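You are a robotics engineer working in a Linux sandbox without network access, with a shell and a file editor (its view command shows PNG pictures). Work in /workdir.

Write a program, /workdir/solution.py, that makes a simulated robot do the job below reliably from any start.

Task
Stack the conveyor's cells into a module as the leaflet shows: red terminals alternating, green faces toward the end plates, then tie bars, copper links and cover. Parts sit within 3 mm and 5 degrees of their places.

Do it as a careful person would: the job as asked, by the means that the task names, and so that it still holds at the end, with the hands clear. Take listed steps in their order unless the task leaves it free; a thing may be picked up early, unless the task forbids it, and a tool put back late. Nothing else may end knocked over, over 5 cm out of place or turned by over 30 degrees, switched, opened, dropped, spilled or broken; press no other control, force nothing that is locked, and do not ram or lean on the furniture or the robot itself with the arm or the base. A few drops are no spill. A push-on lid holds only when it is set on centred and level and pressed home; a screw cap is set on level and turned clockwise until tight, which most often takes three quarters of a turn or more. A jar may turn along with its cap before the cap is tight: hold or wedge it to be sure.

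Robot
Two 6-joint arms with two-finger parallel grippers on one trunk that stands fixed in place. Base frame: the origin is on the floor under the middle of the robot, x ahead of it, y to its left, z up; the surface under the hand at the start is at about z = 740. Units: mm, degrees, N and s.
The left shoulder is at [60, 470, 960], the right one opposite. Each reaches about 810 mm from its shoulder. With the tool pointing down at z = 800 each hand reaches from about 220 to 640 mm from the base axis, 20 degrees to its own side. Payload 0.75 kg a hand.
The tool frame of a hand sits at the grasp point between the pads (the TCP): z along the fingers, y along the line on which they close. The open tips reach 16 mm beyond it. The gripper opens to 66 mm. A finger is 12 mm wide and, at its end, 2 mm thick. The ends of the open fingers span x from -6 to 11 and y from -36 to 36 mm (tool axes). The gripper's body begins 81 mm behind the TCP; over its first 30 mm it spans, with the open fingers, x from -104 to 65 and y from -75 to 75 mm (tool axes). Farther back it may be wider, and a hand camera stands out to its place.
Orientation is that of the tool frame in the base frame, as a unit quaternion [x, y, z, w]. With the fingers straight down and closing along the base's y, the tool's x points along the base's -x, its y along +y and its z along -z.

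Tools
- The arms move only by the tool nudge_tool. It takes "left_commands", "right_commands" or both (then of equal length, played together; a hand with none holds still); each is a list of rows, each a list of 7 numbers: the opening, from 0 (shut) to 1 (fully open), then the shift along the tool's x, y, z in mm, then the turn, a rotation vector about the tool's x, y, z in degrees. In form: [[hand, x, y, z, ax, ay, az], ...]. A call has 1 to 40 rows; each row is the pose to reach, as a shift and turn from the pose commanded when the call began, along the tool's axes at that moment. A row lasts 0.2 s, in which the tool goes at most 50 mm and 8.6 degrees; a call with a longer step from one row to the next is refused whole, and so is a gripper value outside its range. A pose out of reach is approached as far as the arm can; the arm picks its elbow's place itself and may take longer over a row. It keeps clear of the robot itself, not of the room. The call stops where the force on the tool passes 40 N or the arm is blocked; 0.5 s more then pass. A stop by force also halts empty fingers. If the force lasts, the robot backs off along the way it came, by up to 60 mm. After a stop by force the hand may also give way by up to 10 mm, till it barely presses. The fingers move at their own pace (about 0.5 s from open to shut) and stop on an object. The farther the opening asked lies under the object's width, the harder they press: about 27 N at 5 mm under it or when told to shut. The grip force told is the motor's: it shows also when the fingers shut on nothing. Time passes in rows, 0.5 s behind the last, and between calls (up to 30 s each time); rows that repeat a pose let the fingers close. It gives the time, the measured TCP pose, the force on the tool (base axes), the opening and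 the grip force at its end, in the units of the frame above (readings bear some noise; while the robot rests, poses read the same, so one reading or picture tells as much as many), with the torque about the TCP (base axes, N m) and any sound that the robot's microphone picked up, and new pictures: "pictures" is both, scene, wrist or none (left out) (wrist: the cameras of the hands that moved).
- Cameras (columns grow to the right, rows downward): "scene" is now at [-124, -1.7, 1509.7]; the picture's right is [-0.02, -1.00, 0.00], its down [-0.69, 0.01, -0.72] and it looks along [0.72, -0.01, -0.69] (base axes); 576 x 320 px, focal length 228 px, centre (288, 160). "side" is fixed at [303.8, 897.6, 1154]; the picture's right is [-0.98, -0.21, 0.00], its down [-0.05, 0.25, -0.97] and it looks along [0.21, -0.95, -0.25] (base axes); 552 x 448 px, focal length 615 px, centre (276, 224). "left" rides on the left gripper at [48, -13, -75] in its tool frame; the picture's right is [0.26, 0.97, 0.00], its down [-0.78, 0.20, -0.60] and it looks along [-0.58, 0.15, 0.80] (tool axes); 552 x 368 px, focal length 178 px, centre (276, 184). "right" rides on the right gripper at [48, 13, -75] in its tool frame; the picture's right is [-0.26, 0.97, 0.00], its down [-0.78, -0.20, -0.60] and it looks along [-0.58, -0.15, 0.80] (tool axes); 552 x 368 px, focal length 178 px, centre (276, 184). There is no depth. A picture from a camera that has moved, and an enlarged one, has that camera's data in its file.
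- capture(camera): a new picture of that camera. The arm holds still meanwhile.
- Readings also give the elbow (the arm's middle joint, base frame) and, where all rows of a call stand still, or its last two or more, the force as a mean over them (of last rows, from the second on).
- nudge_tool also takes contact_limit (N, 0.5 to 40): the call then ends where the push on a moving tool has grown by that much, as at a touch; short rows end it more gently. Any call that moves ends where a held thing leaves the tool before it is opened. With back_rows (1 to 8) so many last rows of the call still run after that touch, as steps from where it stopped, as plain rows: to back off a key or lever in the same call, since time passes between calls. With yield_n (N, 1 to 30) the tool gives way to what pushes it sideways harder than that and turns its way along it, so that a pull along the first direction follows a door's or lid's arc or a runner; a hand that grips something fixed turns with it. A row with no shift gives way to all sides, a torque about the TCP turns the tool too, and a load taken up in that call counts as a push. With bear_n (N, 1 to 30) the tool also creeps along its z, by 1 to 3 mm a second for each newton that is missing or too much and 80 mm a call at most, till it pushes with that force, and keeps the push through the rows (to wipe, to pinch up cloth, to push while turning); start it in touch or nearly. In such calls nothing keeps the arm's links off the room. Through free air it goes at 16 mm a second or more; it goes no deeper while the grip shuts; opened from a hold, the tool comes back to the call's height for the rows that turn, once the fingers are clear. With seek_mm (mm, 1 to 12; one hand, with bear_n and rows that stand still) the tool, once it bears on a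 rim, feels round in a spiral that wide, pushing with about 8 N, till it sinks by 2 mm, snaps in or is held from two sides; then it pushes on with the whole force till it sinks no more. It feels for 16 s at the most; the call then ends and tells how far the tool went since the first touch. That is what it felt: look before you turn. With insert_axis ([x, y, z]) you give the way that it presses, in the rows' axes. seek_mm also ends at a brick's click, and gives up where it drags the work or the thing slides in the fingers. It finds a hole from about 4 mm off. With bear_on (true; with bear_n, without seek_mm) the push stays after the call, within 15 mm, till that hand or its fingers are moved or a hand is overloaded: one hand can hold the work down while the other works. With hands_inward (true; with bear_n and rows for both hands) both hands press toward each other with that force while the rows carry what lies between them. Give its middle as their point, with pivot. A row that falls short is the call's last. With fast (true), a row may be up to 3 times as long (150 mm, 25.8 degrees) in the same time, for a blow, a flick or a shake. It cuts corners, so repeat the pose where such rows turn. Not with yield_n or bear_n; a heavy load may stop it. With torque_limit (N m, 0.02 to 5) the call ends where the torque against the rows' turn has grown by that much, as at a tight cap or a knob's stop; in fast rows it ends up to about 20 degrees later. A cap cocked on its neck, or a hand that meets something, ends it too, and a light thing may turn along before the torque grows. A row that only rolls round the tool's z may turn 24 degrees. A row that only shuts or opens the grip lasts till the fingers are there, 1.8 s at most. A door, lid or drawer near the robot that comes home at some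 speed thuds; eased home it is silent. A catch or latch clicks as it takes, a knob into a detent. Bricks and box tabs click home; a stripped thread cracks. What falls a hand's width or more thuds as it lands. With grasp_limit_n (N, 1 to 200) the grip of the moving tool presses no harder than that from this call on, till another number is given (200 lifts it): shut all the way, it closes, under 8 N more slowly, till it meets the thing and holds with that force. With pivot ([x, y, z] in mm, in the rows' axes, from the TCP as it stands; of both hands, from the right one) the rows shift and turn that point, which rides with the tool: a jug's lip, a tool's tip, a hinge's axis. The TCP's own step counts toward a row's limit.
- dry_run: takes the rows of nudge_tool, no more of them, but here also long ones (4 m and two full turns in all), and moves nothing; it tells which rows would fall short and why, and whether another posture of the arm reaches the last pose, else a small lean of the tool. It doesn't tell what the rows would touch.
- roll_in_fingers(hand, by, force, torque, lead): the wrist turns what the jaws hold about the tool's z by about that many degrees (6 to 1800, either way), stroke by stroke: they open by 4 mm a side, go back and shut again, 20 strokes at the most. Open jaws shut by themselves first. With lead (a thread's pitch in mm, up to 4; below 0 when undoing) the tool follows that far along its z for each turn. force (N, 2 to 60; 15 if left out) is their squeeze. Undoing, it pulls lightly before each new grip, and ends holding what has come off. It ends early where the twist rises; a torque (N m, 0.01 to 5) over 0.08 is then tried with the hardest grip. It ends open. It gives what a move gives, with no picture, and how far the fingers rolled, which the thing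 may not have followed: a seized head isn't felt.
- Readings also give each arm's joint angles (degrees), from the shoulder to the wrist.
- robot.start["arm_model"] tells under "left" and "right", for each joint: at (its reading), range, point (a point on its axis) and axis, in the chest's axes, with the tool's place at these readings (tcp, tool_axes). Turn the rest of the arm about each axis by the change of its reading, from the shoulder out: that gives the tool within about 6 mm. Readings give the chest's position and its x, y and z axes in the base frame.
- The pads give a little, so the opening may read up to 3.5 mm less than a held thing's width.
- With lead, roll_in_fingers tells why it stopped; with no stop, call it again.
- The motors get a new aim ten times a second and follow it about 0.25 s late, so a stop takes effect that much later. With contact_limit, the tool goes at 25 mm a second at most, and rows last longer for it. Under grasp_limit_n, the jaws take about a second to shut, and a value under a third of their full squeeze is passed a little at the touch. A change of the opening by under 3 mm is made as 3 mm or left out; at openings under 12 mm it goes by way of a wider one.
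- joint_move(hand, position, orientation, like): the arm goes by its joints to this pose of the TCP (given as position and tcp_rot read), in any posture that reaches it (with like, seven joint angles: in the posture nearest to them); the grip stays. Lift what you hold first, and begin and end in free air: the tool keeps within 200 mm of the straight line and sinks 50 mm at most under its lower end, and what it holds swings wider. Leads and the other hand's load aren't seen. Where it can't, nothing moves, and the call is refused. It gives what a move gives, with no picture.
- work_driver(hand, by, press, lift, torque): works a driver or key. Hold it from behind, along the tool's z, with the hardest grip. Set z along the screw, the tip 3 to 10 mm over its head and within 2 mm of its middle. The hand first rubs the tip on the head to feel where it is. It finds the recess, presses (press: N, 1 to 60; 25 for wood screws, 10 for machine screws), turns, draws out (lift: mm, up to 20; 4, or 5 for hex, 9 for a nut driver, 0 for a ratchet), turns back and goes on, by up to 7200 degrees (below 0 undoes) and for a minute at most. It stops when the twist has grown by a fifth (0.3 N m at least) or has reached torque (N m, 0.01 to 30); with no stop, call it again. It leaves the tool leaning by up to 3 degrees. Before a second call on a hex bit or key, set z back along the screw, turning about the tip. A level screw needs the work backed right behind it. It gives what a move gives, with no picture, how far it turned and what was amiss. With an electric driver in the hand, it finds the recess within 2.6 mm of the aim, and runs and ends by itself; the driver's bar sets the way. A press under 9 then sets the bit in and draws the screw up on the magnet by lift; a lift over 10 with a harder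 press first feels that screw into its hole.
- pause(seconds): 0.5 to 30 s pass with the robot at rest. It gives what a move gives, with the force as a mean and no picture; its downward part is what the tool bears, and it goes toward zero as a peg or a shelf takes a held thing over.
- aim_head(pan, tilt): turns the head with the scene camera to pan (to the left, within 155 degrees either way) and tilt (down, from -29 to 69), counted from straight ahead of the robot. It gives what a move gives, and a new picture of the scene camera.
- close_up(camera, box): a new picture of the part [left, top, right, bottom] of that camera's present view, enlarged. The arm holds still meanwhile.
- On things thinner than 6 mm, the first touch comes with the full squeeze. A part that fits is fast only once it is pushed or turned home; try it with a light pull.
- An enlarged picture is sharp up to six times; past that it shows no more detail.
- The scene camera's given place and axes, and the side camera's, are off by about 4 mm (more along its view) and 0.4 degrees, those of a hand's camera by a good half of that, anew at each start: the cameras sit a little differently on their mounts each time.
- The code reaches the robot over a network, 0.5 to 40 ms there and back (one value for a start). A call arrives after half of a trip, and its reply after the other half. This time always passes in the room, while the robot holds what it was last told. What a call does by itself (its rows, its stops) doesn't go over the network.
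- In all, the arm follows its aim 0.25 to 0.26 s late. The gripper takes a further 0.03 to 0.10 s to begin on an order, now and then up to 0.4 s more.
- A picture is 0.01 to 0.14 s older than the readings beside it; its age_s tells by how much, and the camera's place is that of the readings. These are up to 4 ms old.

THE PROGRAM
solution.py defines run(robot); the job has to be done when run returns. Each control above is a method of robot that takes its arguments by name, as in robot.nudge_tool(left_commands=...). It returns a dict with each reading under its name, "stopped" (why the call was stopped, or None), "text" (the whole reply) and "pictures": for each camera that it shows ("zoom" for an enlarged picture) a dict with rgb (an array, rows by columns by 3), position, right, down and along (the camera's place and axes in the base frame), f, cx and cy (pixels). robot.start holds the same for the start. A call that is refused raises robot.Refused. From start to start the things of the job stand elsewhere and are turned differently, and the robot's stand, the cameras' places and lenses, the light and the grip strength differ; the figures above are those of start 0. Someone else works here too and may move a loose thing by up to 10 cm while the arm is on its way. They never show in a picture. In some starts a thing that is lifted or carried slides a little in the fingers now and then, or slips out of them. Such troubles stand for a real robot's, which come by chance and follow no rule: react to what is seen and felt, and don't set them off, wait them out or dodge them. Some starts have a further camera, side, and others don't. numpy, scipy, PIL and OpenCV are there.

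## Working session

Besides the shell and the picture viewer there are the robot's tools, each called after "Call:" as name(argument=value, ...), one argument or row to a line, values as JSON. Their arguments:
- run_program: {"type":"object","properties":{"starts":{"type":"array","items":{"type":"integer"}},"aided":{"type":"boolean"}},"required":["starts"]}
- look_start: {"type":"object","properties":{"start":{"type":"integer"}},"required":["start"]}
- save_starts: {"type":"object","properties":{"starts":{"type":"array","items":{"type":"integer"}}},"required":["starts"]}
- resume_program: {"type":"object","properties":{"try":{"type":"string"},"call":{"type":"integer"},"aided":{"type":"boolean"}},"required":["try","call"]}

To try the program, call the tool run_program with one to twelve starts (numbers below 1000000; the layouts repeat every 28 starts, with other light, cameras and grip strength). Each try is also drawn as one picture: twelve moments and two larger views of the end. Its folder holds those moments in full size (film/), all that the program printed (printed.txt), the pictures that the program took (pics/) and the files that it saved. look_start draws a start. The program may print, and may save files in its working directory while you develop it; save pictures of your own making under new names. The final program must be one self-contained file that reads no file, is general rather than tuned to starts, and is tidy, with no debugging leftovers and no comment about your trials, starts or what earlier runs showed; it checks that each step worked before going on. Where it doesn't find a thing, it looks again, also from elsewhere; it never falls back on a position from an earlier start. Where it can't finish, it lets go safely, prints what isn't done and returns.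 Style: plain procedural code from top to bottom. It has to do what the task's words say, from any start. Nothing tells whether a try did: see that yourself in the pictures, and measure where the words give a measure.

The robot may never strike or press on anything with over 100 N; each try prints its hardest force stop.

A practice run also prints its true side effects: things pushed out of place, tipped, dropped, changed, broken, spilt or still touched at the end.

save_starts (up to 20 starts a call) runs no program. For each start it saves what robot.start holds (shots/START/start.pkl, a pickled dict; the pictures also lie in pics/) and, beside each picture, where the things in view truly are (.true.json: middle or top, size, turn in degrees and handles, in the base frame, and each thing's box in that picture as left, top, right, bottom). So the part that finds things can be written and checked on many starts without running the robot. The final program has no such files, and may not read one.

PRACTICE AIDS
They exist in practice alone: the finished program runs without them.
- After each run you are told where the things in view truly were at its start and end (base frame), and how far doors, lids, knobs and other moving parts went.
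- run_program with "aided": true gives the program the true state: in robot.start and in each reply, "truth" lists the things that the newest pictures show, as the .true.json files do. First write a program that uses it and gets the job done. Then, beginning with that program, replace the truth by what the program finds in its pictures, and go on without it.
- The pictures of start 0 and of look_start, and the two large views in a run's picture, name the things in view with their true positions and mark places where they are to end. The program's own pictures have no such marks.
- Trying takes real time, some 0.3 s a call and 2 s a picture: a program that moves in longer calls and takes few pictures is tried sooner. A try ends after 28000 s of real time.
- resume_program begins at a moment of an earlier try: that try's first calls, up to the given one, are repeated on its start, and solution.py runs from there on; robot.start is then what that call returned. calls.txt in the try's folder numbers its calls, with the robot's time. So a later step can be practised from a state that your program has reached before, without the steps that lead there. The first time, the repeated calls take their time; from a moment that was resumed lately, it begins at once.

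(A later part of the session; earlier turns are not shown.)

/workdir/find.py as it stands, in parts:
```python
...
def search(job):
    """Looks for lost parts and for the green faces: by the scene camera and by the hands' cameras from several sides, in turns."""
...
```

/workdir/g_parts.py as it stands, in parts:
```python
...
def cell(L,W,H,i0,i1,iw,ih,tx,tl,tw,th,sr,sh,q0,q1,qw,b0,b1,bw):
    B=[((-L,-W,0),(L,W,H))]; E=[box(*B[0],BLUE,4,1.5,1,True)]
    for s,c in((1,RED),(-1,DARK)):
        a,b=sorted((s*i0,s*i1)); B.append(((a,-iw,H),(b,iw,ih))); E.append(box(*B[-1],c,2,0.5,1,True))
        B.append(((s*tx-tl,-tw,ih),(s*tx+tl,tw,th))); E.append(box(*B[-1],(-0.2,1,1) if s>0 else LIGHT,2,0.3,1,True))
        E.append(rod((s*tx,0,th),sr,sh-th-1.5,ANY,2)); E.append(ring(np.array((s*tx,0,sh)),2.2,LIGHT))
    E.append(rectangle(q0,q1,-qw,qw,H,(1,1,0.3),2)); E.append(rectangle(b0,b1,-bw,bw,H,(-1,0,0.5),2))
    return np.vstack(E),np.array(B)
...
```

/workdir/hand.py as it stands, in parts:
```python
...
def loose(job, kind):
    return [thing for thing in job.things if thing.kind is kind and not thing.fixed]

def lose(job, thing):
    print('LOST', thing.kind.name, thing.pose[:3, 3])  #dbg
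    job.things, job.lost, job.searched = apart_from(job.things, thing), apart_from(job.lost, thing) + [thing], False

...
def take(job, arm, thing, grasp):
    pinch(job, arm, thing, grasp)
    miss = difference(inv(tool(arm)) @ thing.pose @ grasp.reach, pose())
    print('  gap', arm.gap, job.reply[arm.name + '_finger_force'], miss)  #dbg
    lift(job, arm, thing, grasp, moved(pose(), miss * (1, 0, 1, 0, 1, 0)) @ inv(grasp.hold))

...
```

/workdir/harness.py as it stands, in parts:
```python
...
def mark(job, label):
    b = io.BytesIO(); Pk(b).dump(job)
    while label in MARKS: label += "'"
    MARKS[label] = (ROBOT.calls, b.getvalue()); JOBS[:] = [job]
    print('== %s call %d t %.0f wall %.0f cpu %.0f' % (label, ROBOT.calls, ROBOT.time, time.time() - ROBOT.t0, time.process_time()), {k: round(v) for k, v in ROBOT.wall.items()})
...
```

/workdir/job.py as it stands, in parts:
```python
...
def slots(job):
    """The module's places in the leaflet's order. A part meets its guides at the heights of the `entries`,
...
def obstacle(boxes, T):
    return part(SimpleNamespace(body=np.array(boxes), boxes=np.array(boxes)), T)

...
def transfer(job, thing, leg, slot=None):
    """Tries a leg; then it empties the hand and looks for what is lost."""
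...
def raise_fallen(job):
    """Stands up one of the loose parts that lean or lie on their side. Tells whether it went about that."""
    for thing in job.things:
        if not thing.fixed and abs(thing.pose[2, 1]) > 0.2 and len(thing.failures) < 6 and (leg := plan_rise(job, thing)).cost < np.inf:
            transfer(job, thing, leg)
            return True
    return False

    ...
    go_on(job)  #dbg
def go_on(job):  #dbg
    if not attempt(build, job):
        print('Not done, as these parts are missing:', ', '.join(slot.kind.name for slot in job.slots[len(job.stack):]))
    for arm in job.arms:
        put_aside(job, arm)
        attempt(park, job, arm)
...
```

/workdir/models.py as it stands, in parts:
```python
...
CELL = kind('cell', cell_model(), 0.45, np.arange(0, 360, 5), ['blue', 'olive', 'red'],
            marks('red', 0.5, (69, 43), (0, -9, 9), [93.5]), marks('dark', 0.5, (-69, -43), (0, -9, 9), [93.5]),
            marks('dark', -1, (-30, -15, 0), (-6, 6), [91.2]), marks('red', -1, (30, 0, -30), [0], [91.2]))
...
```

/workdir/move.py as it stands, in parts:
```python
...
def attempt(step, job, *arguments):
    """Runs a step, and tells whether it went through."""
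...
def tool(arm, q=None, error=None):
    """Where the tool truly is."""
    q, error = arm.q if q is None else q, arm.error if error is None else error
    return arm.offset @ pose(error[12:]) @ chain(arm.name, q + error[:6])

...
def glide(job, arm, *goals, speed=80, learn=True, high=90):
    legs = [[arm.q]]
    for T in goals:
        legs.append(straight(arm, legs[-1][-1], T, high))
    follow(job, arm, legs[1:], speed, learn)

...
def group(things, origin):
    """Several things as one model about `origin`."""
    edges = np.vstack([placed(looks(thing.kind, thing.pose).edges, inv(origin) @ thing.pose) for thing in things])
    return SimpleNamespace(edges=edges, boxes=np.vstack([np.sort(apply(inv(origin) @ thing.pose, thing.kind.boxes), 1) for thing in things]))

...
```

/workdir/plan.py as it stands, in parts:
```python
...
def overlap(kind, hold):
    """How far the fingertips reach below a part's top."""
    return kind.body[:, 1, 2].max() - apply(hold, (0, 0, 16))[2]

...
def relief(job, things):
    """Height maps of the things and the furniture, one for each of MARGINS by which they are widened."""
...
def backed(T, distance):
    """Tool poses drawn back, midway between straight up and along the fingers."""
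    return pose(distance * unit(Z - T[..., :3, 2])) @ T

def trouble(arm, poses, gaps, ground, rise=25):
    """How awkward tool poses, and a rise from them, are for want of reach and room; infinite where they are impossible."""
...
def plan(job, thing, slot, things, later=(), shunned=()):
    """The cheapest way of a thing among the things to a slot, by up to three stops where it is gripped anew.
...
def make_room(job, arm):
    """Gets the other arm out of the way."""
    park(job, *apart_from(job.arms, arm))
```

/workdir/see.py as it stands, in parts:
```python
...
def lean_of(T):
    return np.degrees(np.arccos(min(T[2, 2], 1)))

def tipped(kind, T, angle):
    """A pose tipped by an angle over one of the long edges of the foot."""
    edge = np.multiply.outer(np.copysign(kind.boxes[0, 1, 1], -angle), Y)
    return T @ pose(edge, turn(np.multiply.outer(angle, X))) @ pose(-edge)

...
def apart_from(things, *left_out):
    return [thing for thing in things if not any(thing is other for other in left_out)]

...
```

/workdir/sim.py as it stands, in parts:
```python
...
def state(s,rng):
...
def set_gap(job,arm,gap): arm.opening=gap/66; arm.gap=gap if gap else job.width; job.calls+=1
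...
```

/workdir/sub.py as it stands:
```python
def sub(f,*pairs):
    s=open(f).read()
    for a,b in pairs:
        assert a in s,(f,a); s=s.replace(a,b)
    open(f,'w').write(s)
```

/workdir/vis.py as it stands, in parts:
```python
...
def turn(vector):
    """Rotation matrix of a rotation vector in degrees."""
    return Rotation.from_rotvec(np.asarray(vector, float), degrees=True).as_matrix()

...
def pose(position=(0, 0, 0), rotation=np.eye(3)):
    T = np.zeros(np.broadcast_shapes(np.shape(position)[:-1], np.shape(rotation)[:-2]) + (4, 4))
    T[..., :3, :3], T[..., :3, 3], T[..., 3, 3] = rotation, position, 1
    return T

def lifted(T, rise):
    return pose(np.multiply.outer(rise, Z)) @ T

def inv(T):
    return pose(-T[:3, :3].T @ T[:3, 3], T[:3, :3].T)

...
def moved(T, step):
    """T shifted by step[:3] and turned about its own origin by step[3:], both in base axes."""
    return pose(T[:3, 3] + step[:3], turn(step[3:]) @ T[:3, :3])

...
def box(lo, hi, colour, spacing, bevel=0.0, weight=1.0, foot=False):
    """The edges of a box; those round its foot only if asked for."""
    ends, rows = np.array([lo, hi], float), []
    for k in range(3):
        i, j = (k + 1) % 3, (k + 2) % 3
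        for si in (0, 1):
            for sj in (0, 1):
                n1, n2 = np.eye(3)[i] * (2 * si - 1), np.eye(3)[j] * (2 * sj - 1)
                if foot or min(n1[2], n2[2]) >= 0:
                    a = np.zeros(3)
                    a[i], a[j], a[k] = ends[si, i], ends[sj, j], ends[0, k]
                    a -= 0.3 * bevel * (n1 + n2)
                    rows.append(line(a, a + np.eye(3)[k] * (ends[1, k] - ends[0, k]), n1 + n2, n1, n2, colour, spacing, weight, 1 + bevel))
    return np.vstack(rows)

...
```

Call:
run_program(
  starts=[112,1,6,3],
)

```text
start 112: the program ran to its end; ended at 201 s after 73 calls; force stops 0; side effects: none; picture: runs/043_start112/film.png
truly, at the start (base frame, mm): green-faced short cell middle [333.0, 117.0, 842.0], turned -180.0 degrees; short cell middle [405.0, 117.0, 842.0], turned -180.0 degrees; short cell middle [477.0, 117.0, 842.0], turned -180.0 degrees; short cell middle [549.0, 117.0, 842.0], turned -180.0 degrees; short cell middle [333.0, 283.0, 842.0], turned -180.0 degrees; short cell middle [405.0, 283.0, 842.0], turned -180.0 degrees; short cell middle [549.0, 283.0, 842.0], turned -180.0 degrees; green-faced short cell middle [477.0, 283.0, 842.0], turned -180.0 degrees; eared end plate middle [663.0, -214.0, 802.0], turned -12.0 degrees; tie bar middle [412.0, -541.0, 745.0], turned -89.0 degrees; eared end plate middle [608.0, -101.0, 802.0], turned 0.0 degrees; tie bar middle [464.0, -539.0, 745.0], turned -84.0 degrees; copper link middle [282.0, -592.0, 745.0], turned 112.0 degrees; copper link middle [360.0, -454.0, 745.0], turned -114.0 degrees; copper link middle [286.0, -519.0, 745.0], turned 72.0 degrees; copper link middle [308.0, -714.0, 745.0], turned -10.0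 degrees
truly, at the end (base frame, mm): green-faced short cell middle [332.0, 117.0, 842.0], turned 179.0 degrees; short cell middle [440.0, 114.0, 823.0], turned 0.0 degrees; short cell middle [527.0, 116.0, 811.0], turned -171.0 degrees; short cell middle [627.0, 120.0, 777.0], turned 0.0 degrees; short cell middle [333.0, 283.0, 842.0], turned -180.0 degrees; short cell middle [405.0, 283.0, 842.0], turned -180.0 degrees; short cell middle [549.0, 283.0, 842.0], turned -180.0 degrees; green-faced short cell middle [477.0, 283.0, 842.0], turned -180.0 degrees; eared end plate middle [663.0, -214.0, 802.0], turned -12.0 degrees; tie bar middle [412.0, -541.0, 745.0], turned -89.0 degrees; eared end plate middle [608.0, -101.0, 802.0], turned 0.0 degrees; tie bar middle [464.0, -539.0, 745.0], turned -84.0 degrees; copper link middle [282.0, -592.0, 745.0], turned 112.0 degrees; copper link middle [360.0, -454.0, 745.0], turned -114.0 degrees; copper link middle [286.0, -519.0, 745.0], turned 72.0 degrees; copper link middle [308.0, -714.0, 745.0], turned -10.0 degrees

start 1: the program ran to its end; ended at 86 s after 42 calls; force stops 0; side effects: none; picture: runs/043_start1/film.png
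truly, at the start (base frame, mm): green-faced short cell middle [333.0, 167.0, 842.0], turned -180.0 degrees; short cell middle [405.0, 167.0, 842.0], turned -180.0 degrees; short cell middle [477.0, 167.0, 842.0], turned -180.0 degrees; short cell middle [549.0, 167.0, 842.0], turned -180.0 degrees; short cell middle [333.0, 333.0, 842.0], turned -180.0 degrees; short cell middle [405.0, 333.0, 842.0], turned -180.0 degrees; short cell middle [549.0, 333.0, 842.0], turned -180.0 degrees; green-faced short cell middle [477.0, 333.0, 842.0], turned -180.0 degrees; eared end plate middle [655.0, -165.0, 802.0], turned 0.0 degrees; tie bar middle [400.0, -455.0, 745.0], turned -90.0 degrees; eared end plate middle [590.0, -58.0, 802.0], turned 5.0 degrees; tie bar middle [454.0, -482.0, 745.0], turned -89.0 degrees; copper link middle [297.0, -157.0, 745.0], turned -64.0 degrees; copper link middle [293.0, -403.0, 745.0], turned 97.0 degrees; copper link middle [299.0, -515.0, 745.0], turned -153.0 degrees; copper link middle [350.0, -643.0, 745.0], turned 8.0 degrees
truly, at the end (base frame, mm): green-faced short cell middle [333.0, 167.0, 842.0], turned -180.0 degrees; short cell middle [405.0, 167.0, 842.0], turned -180.0 degrees; short cell middle [477.0, 167.0, 842.0], turned -180.0 degrees; short cell middle [549.0, 167.0, 842.0], turned -180.0 degrees; short cell middle [333.0, 333.0, 842.0], turned -180.0 degrees; short cell middle [405.0, 333.0, 842.0], turned -180.0 degrees; short cell middle [549.0, 333.0, 842.0], turned -180.0 degrees; green-faced short cell middle [477.0, 333.0, 842.0], turned -180.0 degrees; eared end plate middle [655.0, -165.0, 802.0], turned 0.0 degrees; tie bar middle [400.0, -455.0, 745.0], turned -90.0 degrees; eared end plate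 middle [590.0, -58.0, 802.0], turned 5.0 degrees; tie bar middle [454.0, -482.0, 745.0], turned -89.0 degrees; copper link middle [297.0, -157.0, 745.0], turned -64.0 degrees; copper link middle [293.0, -403.0, 745.0], turned 97.0 degrees; copper link middle [299.0, -515.0, 745.0], turned -153.0 degrees; copper link middle [350.0, -643.0, 745.0], turned 8.0 degrees
EXC AttributeError: 'types.SimpleNamespace' object has no attribute 'arm'

start 6: the program ran to its end; ended at 88 s after 42 calls; force stops 0; side effects: none; picture: runs/043_start6/film.png
truly, at the start (base frame, mm): green-faced short cell middle [333.0, 217.0, 842.0], turned -180.0 degrees; short cell middle [405.0, 217.0, 842.0], turned -180.0 degrees; short cell middle [477.0, 217.0, 842.0], turned -180.0 degrees; short cell middle [549.0, 217.0, 842.0], turned -180.0 degrees; short cell middle [333.0, 383.0, 842.0], turned -180.0 degrees; short cell middle [405.0, 383.0, 842.0], turned -180.0 degrees; short cell middle [549.0, 383.0, 842.0], turned -180.0 degrees; green-faced short cell middle [477.0, 383.0, 842.0], turned -180.0 degrees; eared end plate middle [667.0, -129.0, 802.0], turned 0.0 degrees; tie bar middle [399.0, -389.0, 745.0], turned -86.0 degrees; eared end plate middle [601.0, -31.0, 802.0], turned 12.0 degrees; tie bar middle [448.0, -402.0, 745.0], turned -87.0 degrees; copper link middle [295.0, -239.0, 745.0], turned -73.0 degrees; copper link middle [305.0, -92.0, 745.0], turned 117.0 degrees; copper link middle [323.0, -411.0, 745.0], turned -76.0 degrees; copper link middle [282.0, -488.0, 745.0], turned -83.0 degrees
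truly, at the end (base frame, mm): green-faced short cell middle [333.0, 217.0, 842.0], turned -180.0 degrees; short cell middle [405.0, 217.0, 842.0], turned -180.0 degrees; short cell middle [477.0, 217.0, 842.0], turned -180.0 degrees; short cell middle [549.0, 217.0, 842.0], turned -180.0 degrees; short cell middle [333.0, 383.0, 842.0], turned -180.0 degrees; short cell middle [405.0, 383.0, 842.0], turned -180.0 degrees; short cell middle [549.0, 383.0, 842.0], turned -180.0 degrees; green-faced short cell middle [477.0, 383.0, 842.0], turned -180.0 degrees; eared end plate middle [667.0, -129.0, 802.0], turned 0.0 degrees; tie bar middle [399.0, -389.0, 745.0], turned -86.0 degrees; eared end plate middle [601.0, -31.0, 802.0], turned 12.0 degrees; tie bar middle [448.0, -402.0, 745.0], turned -87.0 degrees; copper link middle [295.0, -239.0, 745.0], turned -73.0 degrees; copper link middle [305.0, -92.0, 745.0], turned 117.0 degrees; copper link middle [323.0, -411.0, 745.0], turned -76.0 degrees; copper link middle [282.0, -488.0, 745.0], turned -83.0 degrees
EXC AttributeError: 'types.SimpleNamespace' object has no attribute 'arm'

start 3: the program ran to its end; ended at 235 s after 83 calls; force stops 0; side effects: pm cell on the floor; picture: runs/043_start3/film.png
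truly, at the start (base frame, mm): green-faced short cell middle [333.0, 67.0, 842.0], turned -180.0 degrees; short cell middle [405.0, 67.0, 842.0], turned -180.0 degrees; short cell middle [477.0, 67.0, 842.0], turned -180.0 degrees; short cell middle [549.0, 67.0, 842.0], turned -180.0 degrees; short cell middle [333.0, 233.0, 842.0], turned -180.0 degrees; short cell middle [405.0, 233.0, 842.0], turned -180.0 degrees; short cell middle [549.0, 233.0, 842.0], turned -180.0 degrees; green-faced short cell middle [477.0, 233.0, 842.0], turned -180.0 degrees; eared end plate middle [610.0, -333.0, 802.0], turned 2.0 degrees; tie bar middle [400.0, -555.0, 745.0], turned -90.0 degrees; eared end plate middle [672.0, -174.0, 802.0], turned 12.0 degrees; tie bar middle [458.0, -549.0, 745.0], turned -87.0 degrees; copper link middle [290.0, -400.0, 745.0], turned -9.0 degrees; copper link middle [372.0, -741.0, 745.0], turned 119.0 degrees; copper link middle [347.0, -540.0, 745.0], turned 73.0 degrees; copper link middle [294.0, -700.0, 745.0], turned -56.0 degrees
truly, at the end (base frame, mm): green-faced short cell middle [373.0, 30.0, 13.0], turned 138.0 degrees; short cell middle [458.0, 61.0, 829.0], turned -7.0 degrees; short cell middle [536.0, 66.0, 811.0], turned 171.0 degrees; short cell middle [633.0, 66.0, 775.0], turned 0.0 degrees; short cell middle [333.0, 233.0, 842.0], turned -180.0 degrees; short cell middle [405.0, 233.0, 842.0], turned -180.0 degrees; short cell middle [549.0, 233.0, 842.0], turned -180.0 degrees; green-faced short cell middle [477.0, 233.0, 842.0], turned -180.0 degrees; eared end plate middle [610.0, -333.0, 802.0], turned 2.0 degrees; tie bar middle [400.0, -555.0, 745.0], turned -90.0 degrees; eared end plate middle [672.0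, -174.0, 802.0], turned 12.0 degrees; tie bar middle [458.0, -549.0, 745.0], turned -87.0 degrees; copper link middle [290.0, -400.0, 745.0], turned -9.0 degrees; copper link middle [372.0, -741.0, 745.0], turned 119.0 degrees; copper link middle [347.0, -540.0, 745.0], turned 73.0 degrees; copper link middle [294.0, -700.0, 745.0], turned -56.0 degrees
```

```bash
cd /workdir && for s in 112 3; do sed -n '/TOPPLE/,$p' runs/043_start$s/out.txt | grep -v "trace\|travel" | cut -c1-170 | head -40; done
```

```text
TOPPLE l c22 D49L8 q32>39H(-48,307,50) 20.015973860868993 0.9329620940609784 10
  sight 0.89 [-0.98 -0.55 -0.17 -0.2   0.31  0.18]
  hunt 0 [ 0.89 -0.47  2.31 -0.2  -0.2   0.02]
  hunt 1 [-0.39 -0.13  0.53  0.05  0.05 -0.09]
  gap 26.2 30.6 [ 0.29 -0.01 -0.48  0.03 -0.13 -0.08]
  held 0.81 [-0.3  -0.39  0.51 -0.02  0.2  -0.05] [0.44 0.23 0.11 0.15 0.28 0.09] 1 26.2
LOST cell [416.31 115.77 819.  ]
FOUND cell [378.65 111.47 802.46] 46 [ -37.65   -4.3   -16.54  -67.81    9.98 -159.71]
== lean call 57 t 124 wall 181 cpu 35 {'joint_move': 7, 'aim_head': 2, 'close_up': 25, 'nudge_tool': 109}
STATE [379.0, 111.0, 802.0] 46 -0.06 0
PLAN RISE l c13 h-60 slip 0 cell [378.65 111.47 802.46]
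  sight 0.56 [ 7.39  1.97  3.16  1.29  1.29 -1.09]
  sight 0.11 [ 3.22  1.03 -4.44 -0.21  4.78  2.31]
LOST cell [386.04 113.43 805.62]
carry: the cell is no longer there
FAILED
FOUND cell [378.52 106.77 822.84] 87 [ -7.53  -6.67  17.22 159.08  -3.96  67.07]
STATE [379.0, 107.0, 823.0] 87 0.01 0
== end call 73 t 201 wall 284 cpu 66 {'joint_move': 7, 'aim_head': 2, 'close_up': 33, 'nudge_tool': 172}
TOPPLE l c21 D49L8 q38H>47H(-49,307,50) 20.139421252326947 -0.5786464507396998 10
  sight 0.88 [-0.85 -0.02  0.27  0.05  0.29  0.44]
  hunt 1 [-0.71  0.64  2.66  0.29 -0.07  0.08]
  hunt 1 [-0.66  0.1  -0.02  0.29 -0.07  0.09]
  gap 26.2 32.9 [-0.14  0.38 -0.    0.08 -0.29 -0.08]
  held 0.8 [ 0.26 -0.34  0.36 -0.01  0.11 -0.13] [0.45 0.24 0.12 0.16 0.28 0.1 ] 0 26.2
   >> 48 nudge_tool heard: thud
LOST cell [427.95  67.09 819.  ]
FOUND copper link [ 670.62 -329.16  740.  ] 0 [ 13.2   10.44   0.     0.     0.   137.75]
FOUND cell [398.18  51.07 816.79] 64 [-29.77 -16.01  -2.21  -4.38  64.32  10.98]
== lean call 83 t 235 wall 346 cpu 88 {'joint_move': 6, 'aim_head': 2, 'close_up': 34, 'nudge_tool': 213}
STATE [398.0, 51.0, 817.0] 64 0.18 0
== end call 83 t 235 wall 346 cpu 88 {'joint_move': 6, 'aim_head': 2, 'close_up': 34, 'nudge_tool': 213}
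```

View /workdir/runs/043_start112/film.png

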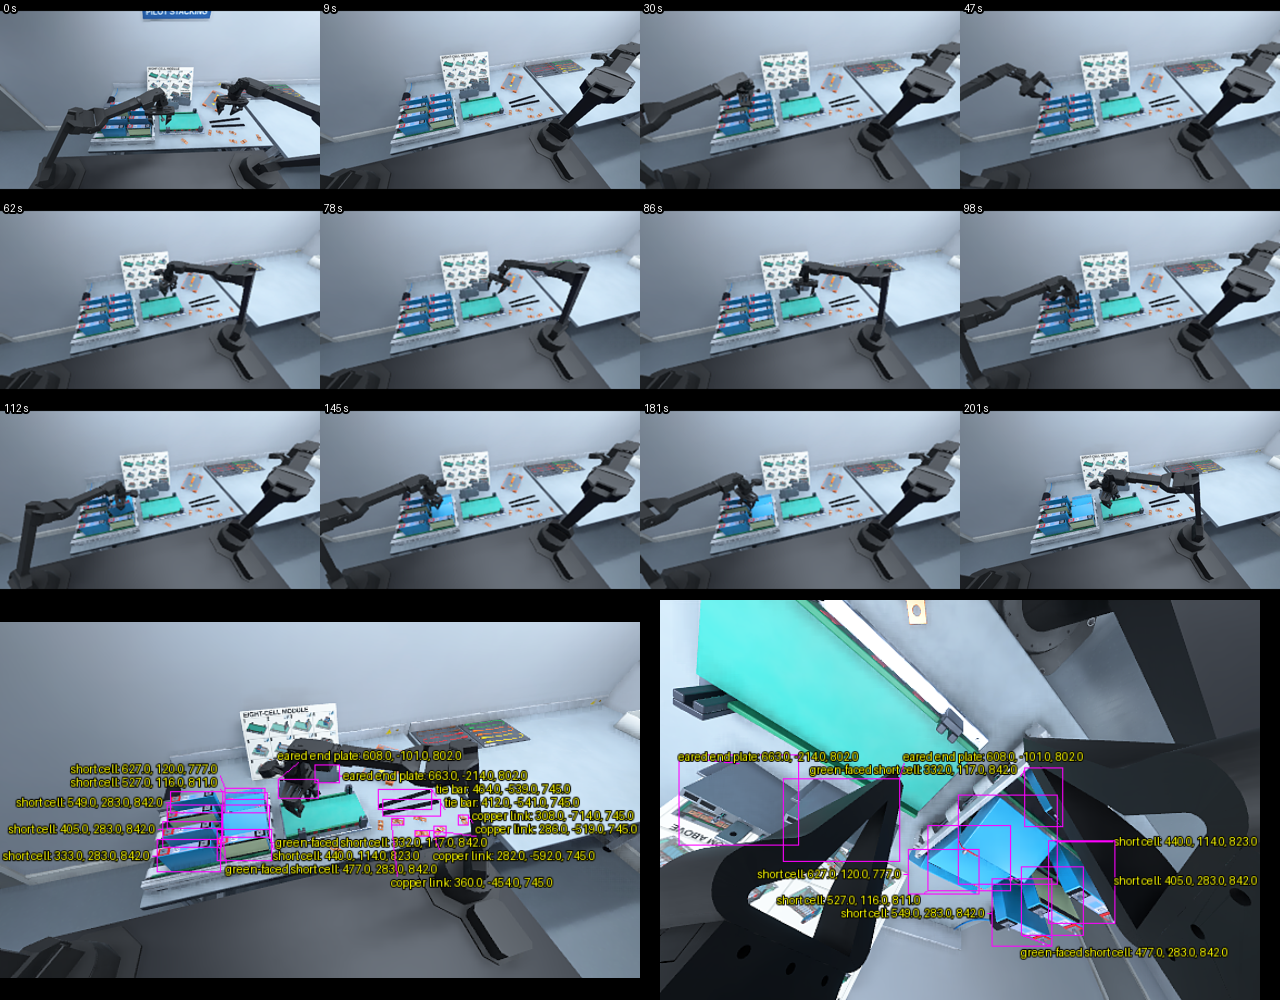

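```bash
cd /workdir && cat > exp_j.py <<'EOF'
def topple(job, thing, home, shift, yaw, angle):
    arm, ground = job.arms[0], relief(job, apart_from(job.things, thing))
    ways = [w for w in CELL.grasps if overlap(CELL, w.hold) < 32]
    costs = trouble(arm, thing.pose @ np.array([w.reach for w in ways]), np.array([w.gap for w in ways]), ground) + [w.cost for w in ways]
    print('TOPPLE', costs.min(), shift, yaw, angle)
    make_room(job, arm)
    take(job, arm, thing, ways[costs.argmin()])
    if home[:3, 0] @ thing.pose[:3, 0] < 0: home = home @ pose(rotation=turn(180 * Z))
    goal = moved(home, np.r_[shift, 0, 9, 0, 0, yaw])
    glide(job, arm, lifted(goal, 15) @ inv(arm.grip))
    angle *= -np.sign(goal[0, 1])      # positive: toward +x
    glide(job, arm, lifted(tipped(thing.kind, goal, angle), -1) @ inv(arm.grip), learn=False)
    arm.held = None
    set_gap(job, arm, 34)
    glide(job, arm, backed(tool(arm), 40), backed(lifted(tool(arm), 60), 70), learn=False)
    thing.pose = lifted(goal, 20)
    lose(job, thing); search(job)

def recover(job, label, cell):
    mark(job, label)
    for _ in range(4):
        print('STATE', cell.pose[:3, 3].round().tolist(), round(lean_of(cell.pose)), cell.pose[0, 0].round(2), len(job.lost))
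        if not raise_fallen(job): break
    return not job.lost and lean_of(cell.pose) < 12

def go_on(job):
    rng = np.random.default_rng(int(abs(job.base.pose[1, 3]) * 10))
    front = sorted(loose(job, CELL), key=lambda c: c.pose[1, 3])[:4]; front.sort(key=lambda c: c.pose[0, 3])
    A, home = front[0], front[0].pose.copy()
    attempt(topple, job, A, home, rng.uniform(12, 19), rng.uniform(-2, 2), 10)
    if not recover(job, 'lean', A): return
    leg = plan(job, front[1], job.slots[2], job.things, [job.base], [obstacle([job.conveyor + [[0], [90]]], job.base.pose)])
    if leg.cost < np.inf: transfer(job, front[1], leg)
    for k in range(2):
        attempt(topple, job, A, home, rng.uniform(-14, 5), rng.uniform(-4, 4), 24)
        if not recover(job, 'flat%d' % k, A): return
    leg = plan(job, A, job.slots[2], job.things, [job.base])
    if leg.cost < np.inf: transfer(job, A, leg)
    for arm in job.arms: attempt(park, job, arm)
EOF
cat > a57.py <<'EOF'
from sim import *
import sim
exec(open('exp_j.py').read().replace('def go_on','def go_on2'), J.__dict__)
for s in ('112','141','118','115'):
    job=state(s,np.random.default_rng(0)); buf=io.StringIO()
    with contextlib.redirect_stdout(buf): J.go_on2(job)
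    print(s,[l[:70] for l in buf.getvalue().splitlines() if l.startswith(('PLAN','TOPPLE','HIT','topple','carry'))])
EOF
python3 a57.py; python3 build.py vis.py models.py arm.py see.py move.py plan.py hand.py find.py job.py exp_j.py
```

```text
112 ['TOPPLE 5.182178739800411 17.611181702608295 0.9329620940609784 10', 'PLAN r c23 D11L45 q48H>51H(1,-29,24) cell [396.29 115.77 790.  ]', 'TOPPLE 5.182178739800411 -12.510455943437739 -3.6440823017940867 24', 'TOPPLE 5.182178739800411 -8.541383554755587 -3.8393167505392345 24']
141 ['TOPPLE 5.182178739800411 16.092656697700132 0.014861455798574674 10', 'PLAN l c23 D12L30 q19>54H(-19,83,24) cell [400.46 156.62 790.  ]', 'TOPPLE 5.182178739800411 -5.06073030747819 3.401984183836225 24', 'TOPPLE 5.182178739800411 1.7943166892188795 1.5529508541320363 24', 'PLAN r c19 D37L45a5 q48H>52H(80,-428,0) cell [330.58 156.97 790.  ]']
118 ['TOPPLE 5.182178739800411 16.69667363034306 -0.7691992990453009 10', 'PLAN l c17 D40L15a5 q33>54H(-20,86,24) cell [404.71 214.95 790.  ]', 'TOPPLE 5.182178739800411 -6.249523567203418 0.8718877337642637 24', 'TOPPLE 5.182178739800411 -10.161678218065958 3.208516260788125 24']
115 ['TOPPLE 5.182178739800411 16.342363678347166 -1.8301710848326196 10', 'PLAN r c21 D28L37a10 q48H>51H(21,12,24) cell [404.27  69.13 790.  ]', 'TOPPLE 5.182178739800411 3.4194974145028354 0.08584362749959773 24', 'TOPPLE 5.182178739800411 -11.645421534021516 3.218041916345184 24']
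```

Call:
run_program(
  starts=[112,141,118,115],
)

```text
start 112: the program ran to its end; ended at 516 s after 147 calls; force stops 0; side effects: none; picture: runs/044_start112/film.png
truly, at the start (base frame, mm): green-faced short cell middle [333.0, 117.0, 842.0], turned -180.0 degrees; short cell middle [405.0, 117.0, 842.0], turned -180.0 degrees; short cell middle [477.0, 117.0, 842.0], turned -180.0 degrees; short cell middle [549.0, 117.0, 842.0], turned -180.0 degrees; short cell middle [333.0, 283.0, 842.0], turned -180.0 degrees; short cell middle [405.0, 283.0, 842.0], turned -180.0 degrees; short cell middle [549.0, 283.0, 842.0], turned -180.0 degrees; green-faced short cell middle [477.0, 283.0, 842.0], turned -180.0 degrees; eared end plate middle [663.0, -214.0, 802.0], turned -12.0 degrees; tie bar middle [412.0, -541.0, 745.0], turned -89.0 degrees; eared end plate middle [608.0, -101.0, 802.0], turned 0.0 degrees; tie bar middle [464.0, -539.0, 745.0], turned -84.0 degrees; copper link middle [282.0, -592.0, 745.0], turned 112.0 degrees; copper link middle [360.0, -454.0, 745.0], turned -114.0 degrees; copper link middle [286.0, -519.0, 745.0], turned 72.0 degrees; copper link middle [308.0, -714.0, 745.0], turned -10.0 degrees
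truly, at the end (base frame, mm): green-faced short cell middle [396.0, 119.0, 831.0], turned 180.0 degrees; short cell middle [450.0, 117.0, 828.0], turned -180.0 degrees; short cell middle [526.0, 118.0, 811.0], turned 164.0 degrees; short cell middle [628.0, 118.0, 776.0], turned 0.0 degrees; short cell middle [333.0, 283.0, 842.0], turned -180.0 degrees; short cell middle [405.0, 283.0, 842.0], turned -180.0 degrees; short cell middle [549.0, 283.0, 842.0], turned -180.0 degrees; green-faced short cell middle [477.0, 283.0, 842.0], turned -180.0 degrees; eared end plate middle [663.0, -214.0, 802.0], turned -12.0 degrees; tie bar middle [412.0, -541.0, 745.0], turned -89.0 degrees; eared end plate middle [608.0, -101.0, 802.0], turned 0.0 degrees; tie bar middle [464.0, -539.0, 745.0], turned -84.0 degrees; copper link middle [282.0, -592.0, 745.0], turned 112.0 degrees; copper link middle [360.0, -454.0, 745.0], turned -114.0 degrees; copper link middle [286.0, -519.0, 745.0], turned 72.0 degrees; copper link middle [308.0, -714.0, 745.0], turned -10.0 degrees

start 141: the program ran to its end; ended at 647 s after 184 calls; force stops 0; side effects: none; picture: runs/044_start141/film.png
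truly, at the start (base frame, mm): green-faced short cell middle [333.0, 167.0, 842.0], turned -180.0 degrees; short cell middle [405.0, 167.0, 842.0], turned -180.0 degrees; short cell middle [477.0, 167.0, 842.0], turned -180.0 degrees; short cell middle [549.0, 167.0, 842.0], turned -180.0 degrees; short cell middle [333.0, 333.0, 842.0], turned -180.0 degrees; short cell middle [405.0, 333.0, 842.0], turned -180.0 degrees; short cell middle [549.0, 333.0, 842.0], turned -180.0 degrees; green-faced short cell middle [477.0, 333.0, 842.0], turned -180.0 degrees; eared end plate middle [655.0, -165.0, 802.0], turned 0.0 degrees; tie bar middle [400.0, -455.0, 745.0], turned -90.0 degrees; eared end plate middle [590.0, -58.0, 802.0], turned 5.0 degrees; tie bar middle [454.0, -482.0, 745.0], turned -89.0 degrees; copper link middle [297.0, -157.0, 745.0], turned -64.0 degrees; copper link middle [293.0, -403.0, 745.0], turned 97.0 degrees; copper link middle [299.0, -515.0, 745.0], turned -153.0 degrees; copper link middle [350.0, -643.0, 745.0], turned 8.0 degrees
truly, at the end (base frame, mm): green-faced short cell middle [396.0, 167.0, 831.0], turned 180.0 degrees; short cell middle [450.0, 167.0, 828.0], turned -180.0 degrees; short cell middle [526.0, 167.0, 811.0], turned 158.0 degrees; short cell middle [628.0, 171.0, 777.0], turned 0.0 degrees; short cell middle [333.0, 333.0, 842.0], turned -180.0 degrees; short cell middle [405.0, 333.0, 842.0], turned -180.0 degrees; short cell middle [549.0, 333.0, 842.0], turned -180.0 degrees; green-faced short cell middle [477.0, 333.0, 842.0], turned -180.0 degrees; eared end plate middle [655.0, -165.0, 802.0], turned 0.0 degrees; tie bar middle [400.0, -455.0, 745.0], turned -90.0 degrees; eared end plate middle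 [590.0, -58.0, 802.0], turned 5.0 degrees; tie bar middle [454.0, -482.0, 745.0], turned -89.0 degrees; copper link middle [297.0, -157.0, 745.0], turned -64.0 degrees; copper link middle [293.0, -403.0, 745.0], turned 97.0 degrees; copper link middle [299.0, -515.0, 745.0], turned -153.0 degrees; copper link middle [350.0, -643.0, 745.0], turned 8.0 degrees

start 118: the program ran to its end; ended at 483 s after 147 calls; force stops 0; side effects: none; picture: runs/044_start118/film.png
truly, at the start (base frame, mm): green-faced short cell middle [333.0, 217.0, 842.0], turned -180.0 degrees; short cell middle [405.0, 217.0, 842.0], turned -180.0 degrees; short cell middle [477.0, 217.0, 842.0], turned -180.0 degrees; short cell middle [549.0, 217.0, 842.0], turned -180.0 degrees; short cell middle [333.0, 383.0, 842.0], turned -180.0 degrees; short cell middle [405.0, 383.0, 842.0], turned -180.0 degrees; short cell middle [549.0, 383.0, 842.0], turned -180.0 degrees; green-faced short cell middle [477.0, 383.0, 842.0], turned -180.0 degrees; eared end plate middle [667.0, -129.0, 802.0], turned 0.0 degrees; tie bar middle [399.0, -389.0, 745.0], turned -86.0 degrees; eared end plate middle [601.0, -30.0, 802.0], turned 12.0 degrees; tie bar middle [448.0, -402.0, 745.0], turned -87.0 degrees; copper link middle [295.0, -239.0, 745.0], turned -73.0 degrees; copper link middle [305.0, -92.0, 745.0], turned 117.0 degrees; copper link middle [323.0, -411.0, 745.0], turned -76.0 degrees; copper link middle [282.0, -488.0, 745.0], turned -83.0 degrees
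truly, at the end (base frame, mm): green-faced short cell middle [396.0, 216.0, 831.0], turned -180.0 degrees; short cell middle [448.0, 218.0, 827.0], turned -180.0 degrees; short cell middle [525.0, 217.0, 811.0], turned -138.0 degrees; short cell middle [626.0, 217.0, 777.0], turned 0.0 degrees; short cell middle [333.0, 383.0, 842.0], turned -180.0 degrees; short cell middle [405.0, 383.0, 842.0], turned -180.0 degrees; short cell middle [549.0, 383.0, 842.0], turned -180.0 degrees; green-faced short cell middle [477.0, 383.0, 842.0], turned -180.0 degrees; eared end plate middle [667.0, -129.0, 802.0], turned 0.0 degrees; tie bar middle [399.0, -389.0, 745.0], turned -86.0 degrees; eared end plate middle [601.0, -30.0, 802.0], turned 12.0 degrees; tie bar middle [448.0, -402.0, 745.0], turned -87.0 degrees; copper link middle [295.0, -239.0, 745.0], turned -73.0 degrees; copper link middle [305.0, -92.0, 745.0], turned 117.0 degrees; copper link middle [323.0, -411.0, 745.0], turned -76.0 degrees; copper link middle [282.0, -488.0, 745.0], turned -83.0 degrees

start 115: the program ran to its end; ended at 499 s after 145 calls; force stops 0; side effects: none; picture: runs/044_start115/film.png
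truly, at the start (base frame, mm): green-faced short cell middle [333.0, 67.0, 842.0], turned -180.0 degrees; short cell middle [405.0, 67.0, 842.0], turned -180.0 degrees; short cell middle [477.0, 67.0, 842.0], turned -180.0 degrees; short cell middle [549.0, 67.0, 842.0], turned -180.0 degrees; short cell middle [333.0, 233.0, 842.0], turned -180.0 degrees; short cell middle [405.0, 233.0, 842.0], turned -180.0 degrees; short cell middle [549.0, 233.0, 842.0], turned -180.0 degrees; green-faced short cell middle [477.0, 233.0, 842.0], turned -180.0 degrees; eared end plate middle [610.0, -333.0, 802.0], turned 2.0 degrees; tie bar middle [400.0, -555.0, 745.0], turned -90.0 degrees; eared end plate middle [672.0, -174.0, 802.0], turned 12.0 degrees; tie bar middle [458.0, -549.0, 745.0], turned -87.0 degrees; copper link middle [290.0, -400.0, 745.0], turned -9.0 degrees; copper link middle [372.0, -741.0, 745.0], turned 119.0 degrees; copper link middle [347.0, -540.0, 745.0], turned 73.0 degrees; copper link middle [294.0, -700.0, 745.0], turned -56.0 degrees
truly, at the end (base frame, mm): green-faced short cell middle [397.0, 68.0, 830.0], turned 180.0 degrees; short cell middle [447.0, 67.0, 827.0], turned 180.0 degrees; short cell middle [522.0, 67.0, 811.0], turned -164.0 degrees; short cell middle [622.0, 67.0, 778.0], turned 0.0 degrees; short cell middle [333.0, 233.0, 842.0], turned -180.0 degrees; short cell middle [405.0, 233.0, 842.0], turned -180.0 degrees; short cell middle [549.0, 233.0, 842.0], turned -180.0 degrees; green-faced short cell middle [477.0, 233.0, 842.0], turned -180.0 degrees; eared end plate middle [610.0, -333.0, 802.0], turned 2.0 degrees; tie bar middle [400.0, -555.0, 745.0], turned -90.0 degrees; eared end plate middle [672.0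, -174.0, 802.0], turned 12.0 degrees; tie bar middle [458.0, -549.0, 745.0], turned -87.0 degrees; copper link middle [290.0, -400.0, 745.0], turned -9.0 degrees; copper link middle [372.0, -741.0, 745.0], turned 119.0 degrees; copper link middle [347.0, -540.0, 745.0], turned 73.0 degrees; copper link middle [294.0, -700.0, 745.0], turned -56.0 degrees
```

```bash
cd /workdir && cat > a58.py <<'EOF'
import glob,re,collections
tot=collections.Counter(); 
for r in sorted(glob.glob('runs/03[5689]_start*')+glob.glob('runs/042_start*')):
    L=open(r+'/out.txt').read().splitlines()
    idx=[i for i,l in enumerate(L) if l.startswith('PLAN')]+[len(L)]
    for a,b in zip(idx,idx[1:]):
        l=L[a]
        if ' cell ' not in l or 'RISE' in l: continue
        m=re.search(r'D(\d+)L(\d+)',l)
        if not m: continue
        D=int(m.group(1)); tot[D//5*5]+=1
        ev=[x for x in L[a:b] if re.search('slipped|too low|has slid|swung round|not seen',x) and not x.startswith('  ')]
        drops=[float(x.split()[1]) for x in L[a:b] if x.startswith('  watch')]
        helds=[x for x in L[a:b] if x.startswith('  held')]
        big=max([abs(float(re.findall(r'-?\d+\.?\d*',x.split('[')[1])[2])) for x in helds if '[' in x] or [0])
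        if ev or big>9:
            found=[x[6:42] for x in L[a:b] if x.startswith(('FOUND cell','LOST cell'))]
            print(r[5:],l[5:45],'| slide %.0f'%big,[e[7:32] for e in ev],found[:2])
print(sorted(tot.items()))
EOF
python3 a58.py | cut -c1-230
```

```text
036_start49 l c12 D49L8 q17>53H(-139,87,0) cell [404 | slide 30 ['the cell has slid in the '] []
036_start51 r c7 D49L8 q36>49Ht21/62 cell [317.11 -3 | slide 26 ['the cell has slid in the '] []
038_start12 r c23 D37L45a10 q52H>55H(-17,-477,0) cel | slide 6 ['the cell hangs too low'] ['ell [458.39  92.87 812.5 ]', 'cell [456.38  91.59 808.59] 90 [ -3.']
038_start12 l c54 DRAGD10L60a5 q64H>59H(92,357,50) c | slide 0 ['the part has slipped out '] ['ell [605.7   16.97 814.21]', 'cell [605.19  20.09 790.16] 0 [ -0.5']
038_start12 l c46 DRAGD26L53a10 q62H>51H(93,474,50)  | slide 15 ['the cell has slid in the '] []
038_start12 r c31 D26L60a14 q59H>64H(2,-357,0) cell  | slide 1 ['the cell hangs too low'] []
038_start39 r c7 D50L0 q34>50Ht21/58 cell [311.66 -8 | slide 20 ['the cell has slid in the '] []
038_start51 r c9 D50L0 q40H>53Ht21/53 cell [316.28 - | slide 17 ['the cell has slid in the '] []
038_start51 r c9 D49L8 q45H>54Ht21/52 cell [314.92 - | slide 1 ['the part has slipped out '] ['ell [326.67 -43.77 874.69]', 'cell [308.99 -47.03 739.92] 0 [ -17.']
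038_start51 l c10 D48L15 q20>61Ht21/37 cell [405.62  | slide 21 ['the cell has slid in the '] []
038_start68 r c9 D49L8 q51H>54Ht21/52 cell [382.33   | slide 11 ['the cell has slid in the '] []
038_start68 r c7 D50L0 q25>50Ht18/59 cell [ 346.32 - | slide 23 ['the cell has slid in the '] []
038_start69 l c10 D48L15 q27>57Ht21/47 cell [479.94  | slide 1 ['the part has slipped out '] ['ell [489.1   10.88 846.87]', 'cell [472.27  -9.41 763.96] 0 [-16.8']
039_start112 l c14 D40L15 q20>57H(-139,91,0) cell [32 | slide 25 ['the cell has slid in the '] []
039_start112 r c7 D49L8 q30>48Ht21/64 cell [ 306.17 - | slide 26 ['the cell has slid in the '] []
039_start115 r c13 D46L30 q40H>49Ht21/65 cell [332.89 | slide 17 ['the cell has slid in the '] []
039_start115 l c14 D48L15 q20>26(-121,307,50) cell [3 | slide 24 ['the cell has slid in the '] []
039_start115 l c19 D39L23a5 q53H>61H(-139,101,0) cell | slide 1 ['the part has slipped out '] ['ell [514.88  10.84 857.88]', 'cell [513.22  17.8  815.62] 90 [ -1.']
039_start115 r c24 D38L38 q50H>54H(161,-18,0) cell [5 | slide 20 ['the cell has slid in the '] []
039_start119 l c9 D48L15 q1>53Ht21/54 cell [330.83 37 | slide 0 ['the part has slipped out '] ['ell [305.73 225.99 838.85]', 'cell [356.55 306.32 804.77] 90 [ 50.']
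039_start121 l c13 D47L23 q38H>62Ht21/38 cell [539.93 | slide 25 [] []
039_start132 l c16 D49L8 q29>37H(-121,307,50) cell [4 | slide 32 ['the cell hangs too low'] []
039_start132 l c15 D47L23 q31>24(-121,307,50) cell [4 | slide 24 ['the cell hangs too low'] []
039_start134 l c21 D38L37 q50H>63H(-139,89,0) cell [6 | slide 1 ['the cell hangs too low'] []
039_start136 r c8 D49L8 q37>47Ht21/66 cell [311.43 -3 | slide 0 ['the part has slipped out '] ['ell [314.98 -68.29 804.42]', 'cell [326.06 -39.66 740.21] 0 [ 11.0']
042_start141 l c14 D48L15 q3>48H(-139,83,0) cell [329 | slide 20 ['the cell has slid in the '] []
042_start152 r c9 D48L15 q50H>52Ht21/55 cell [385.01  | slide 16 ['the cell has slid in the '] []
042_start154 l c13 D47L23 q5>58H(-139,62,0) cell [331 | slide 33 [] []
042_start158 r c7 D49L8 q34>51Ht21/57 cell [ 310.01 - | slide 26 ['the cell has slid in the '] []
042_start158 l c8 D47L23 q36>57Ht21/48 cell [471.67 2 | slide 12 ['the cell has slid in the '] []
042_start159 l c20 D28L37 q49H>57H(-139,102,0) cell [ | slide 1 ['the cell hangs too low'] []
042_start167 l c14 D48L15 q26>63H(-139,101,0) cell [3 | slide 23 ['the cell has slid in the '] []
042_start167 l c15 D39L23 q12>55H(-139,101,0) cell [3 | slide 0 ['the part has slipped out '] ['ell [398.25 131.6  840.54]', 'cell [402.74 156.39 797.41] 18 [  4.']
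[(10, 13), (25, 12), (30, 1), (35, 46), (40, 22), (45, 359), (50, 44)]
```

```bash
cd /workdir && cat > tmp/e.py <<'EOF'
from sub import sub
sub('exp_j.py',
('''    attempt(topple, job, A, home, rng.uniform(12, 19), rng.uniform(-2, 2), 10)
    if not recover(job, 'lean', A): return
''',''),
("for k in range(2):","for k in range(3):"),
("rng.uniform(-14, 5), rng.uniform(-4, 4), 24","rng.uniform(-16, 6), rng.uniform(-3, 3), 22"))
EOF
PYTHONPATH=. python3 tmp/e.py; python3 a57.py | cut -c1-200;  python3 build.py vis.py models.py arm.py see.py move.py plan.py hand.py find.py job.py exp_j.py
```

```text
112 ['PLAN r c19 D37L45 q50H>53H(1,-29,24) cell [396.29 115.77 790.  ]', 'TOPPLE 5.182178739800411 1.6351424939117827 1.3994431410914672 22', 'TOPPLE 5.182178739800411 -14.275264776612119 -2.733061726
141 ['PLAN l c19 D47L23 q24>61H(1,83,24) cell [400.34 156.52 790.  ]', 'TOPPLE 5.182178739800411 4.901742948132593 0.2651637773806712 22', 'TOPPLE 5.182178739800411 0.6304857198538478 1.47776405682152
118 ['PLAN l c14 D48L15 q31>54H(-20,86,24) cell [404.88 214.86 790.  ]', 'TOPPLE 5.182178739800411 -1.2390257332075265 -1.1537989485679514 22', 'TOPPLE 5.182178739800411 -7.025764130446063 0.653915800
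115 ['PLAN r c18 D38L37 q45H>54H(1,-18,24) cell [404.27  69.13 790.  ]', 'TOPPLE 5.182178739800411 -2.352571296623193 -2.7452566272489296 22', 'TOPPLE 5.182178739800411 4.169944374687496 0.06438272062
```

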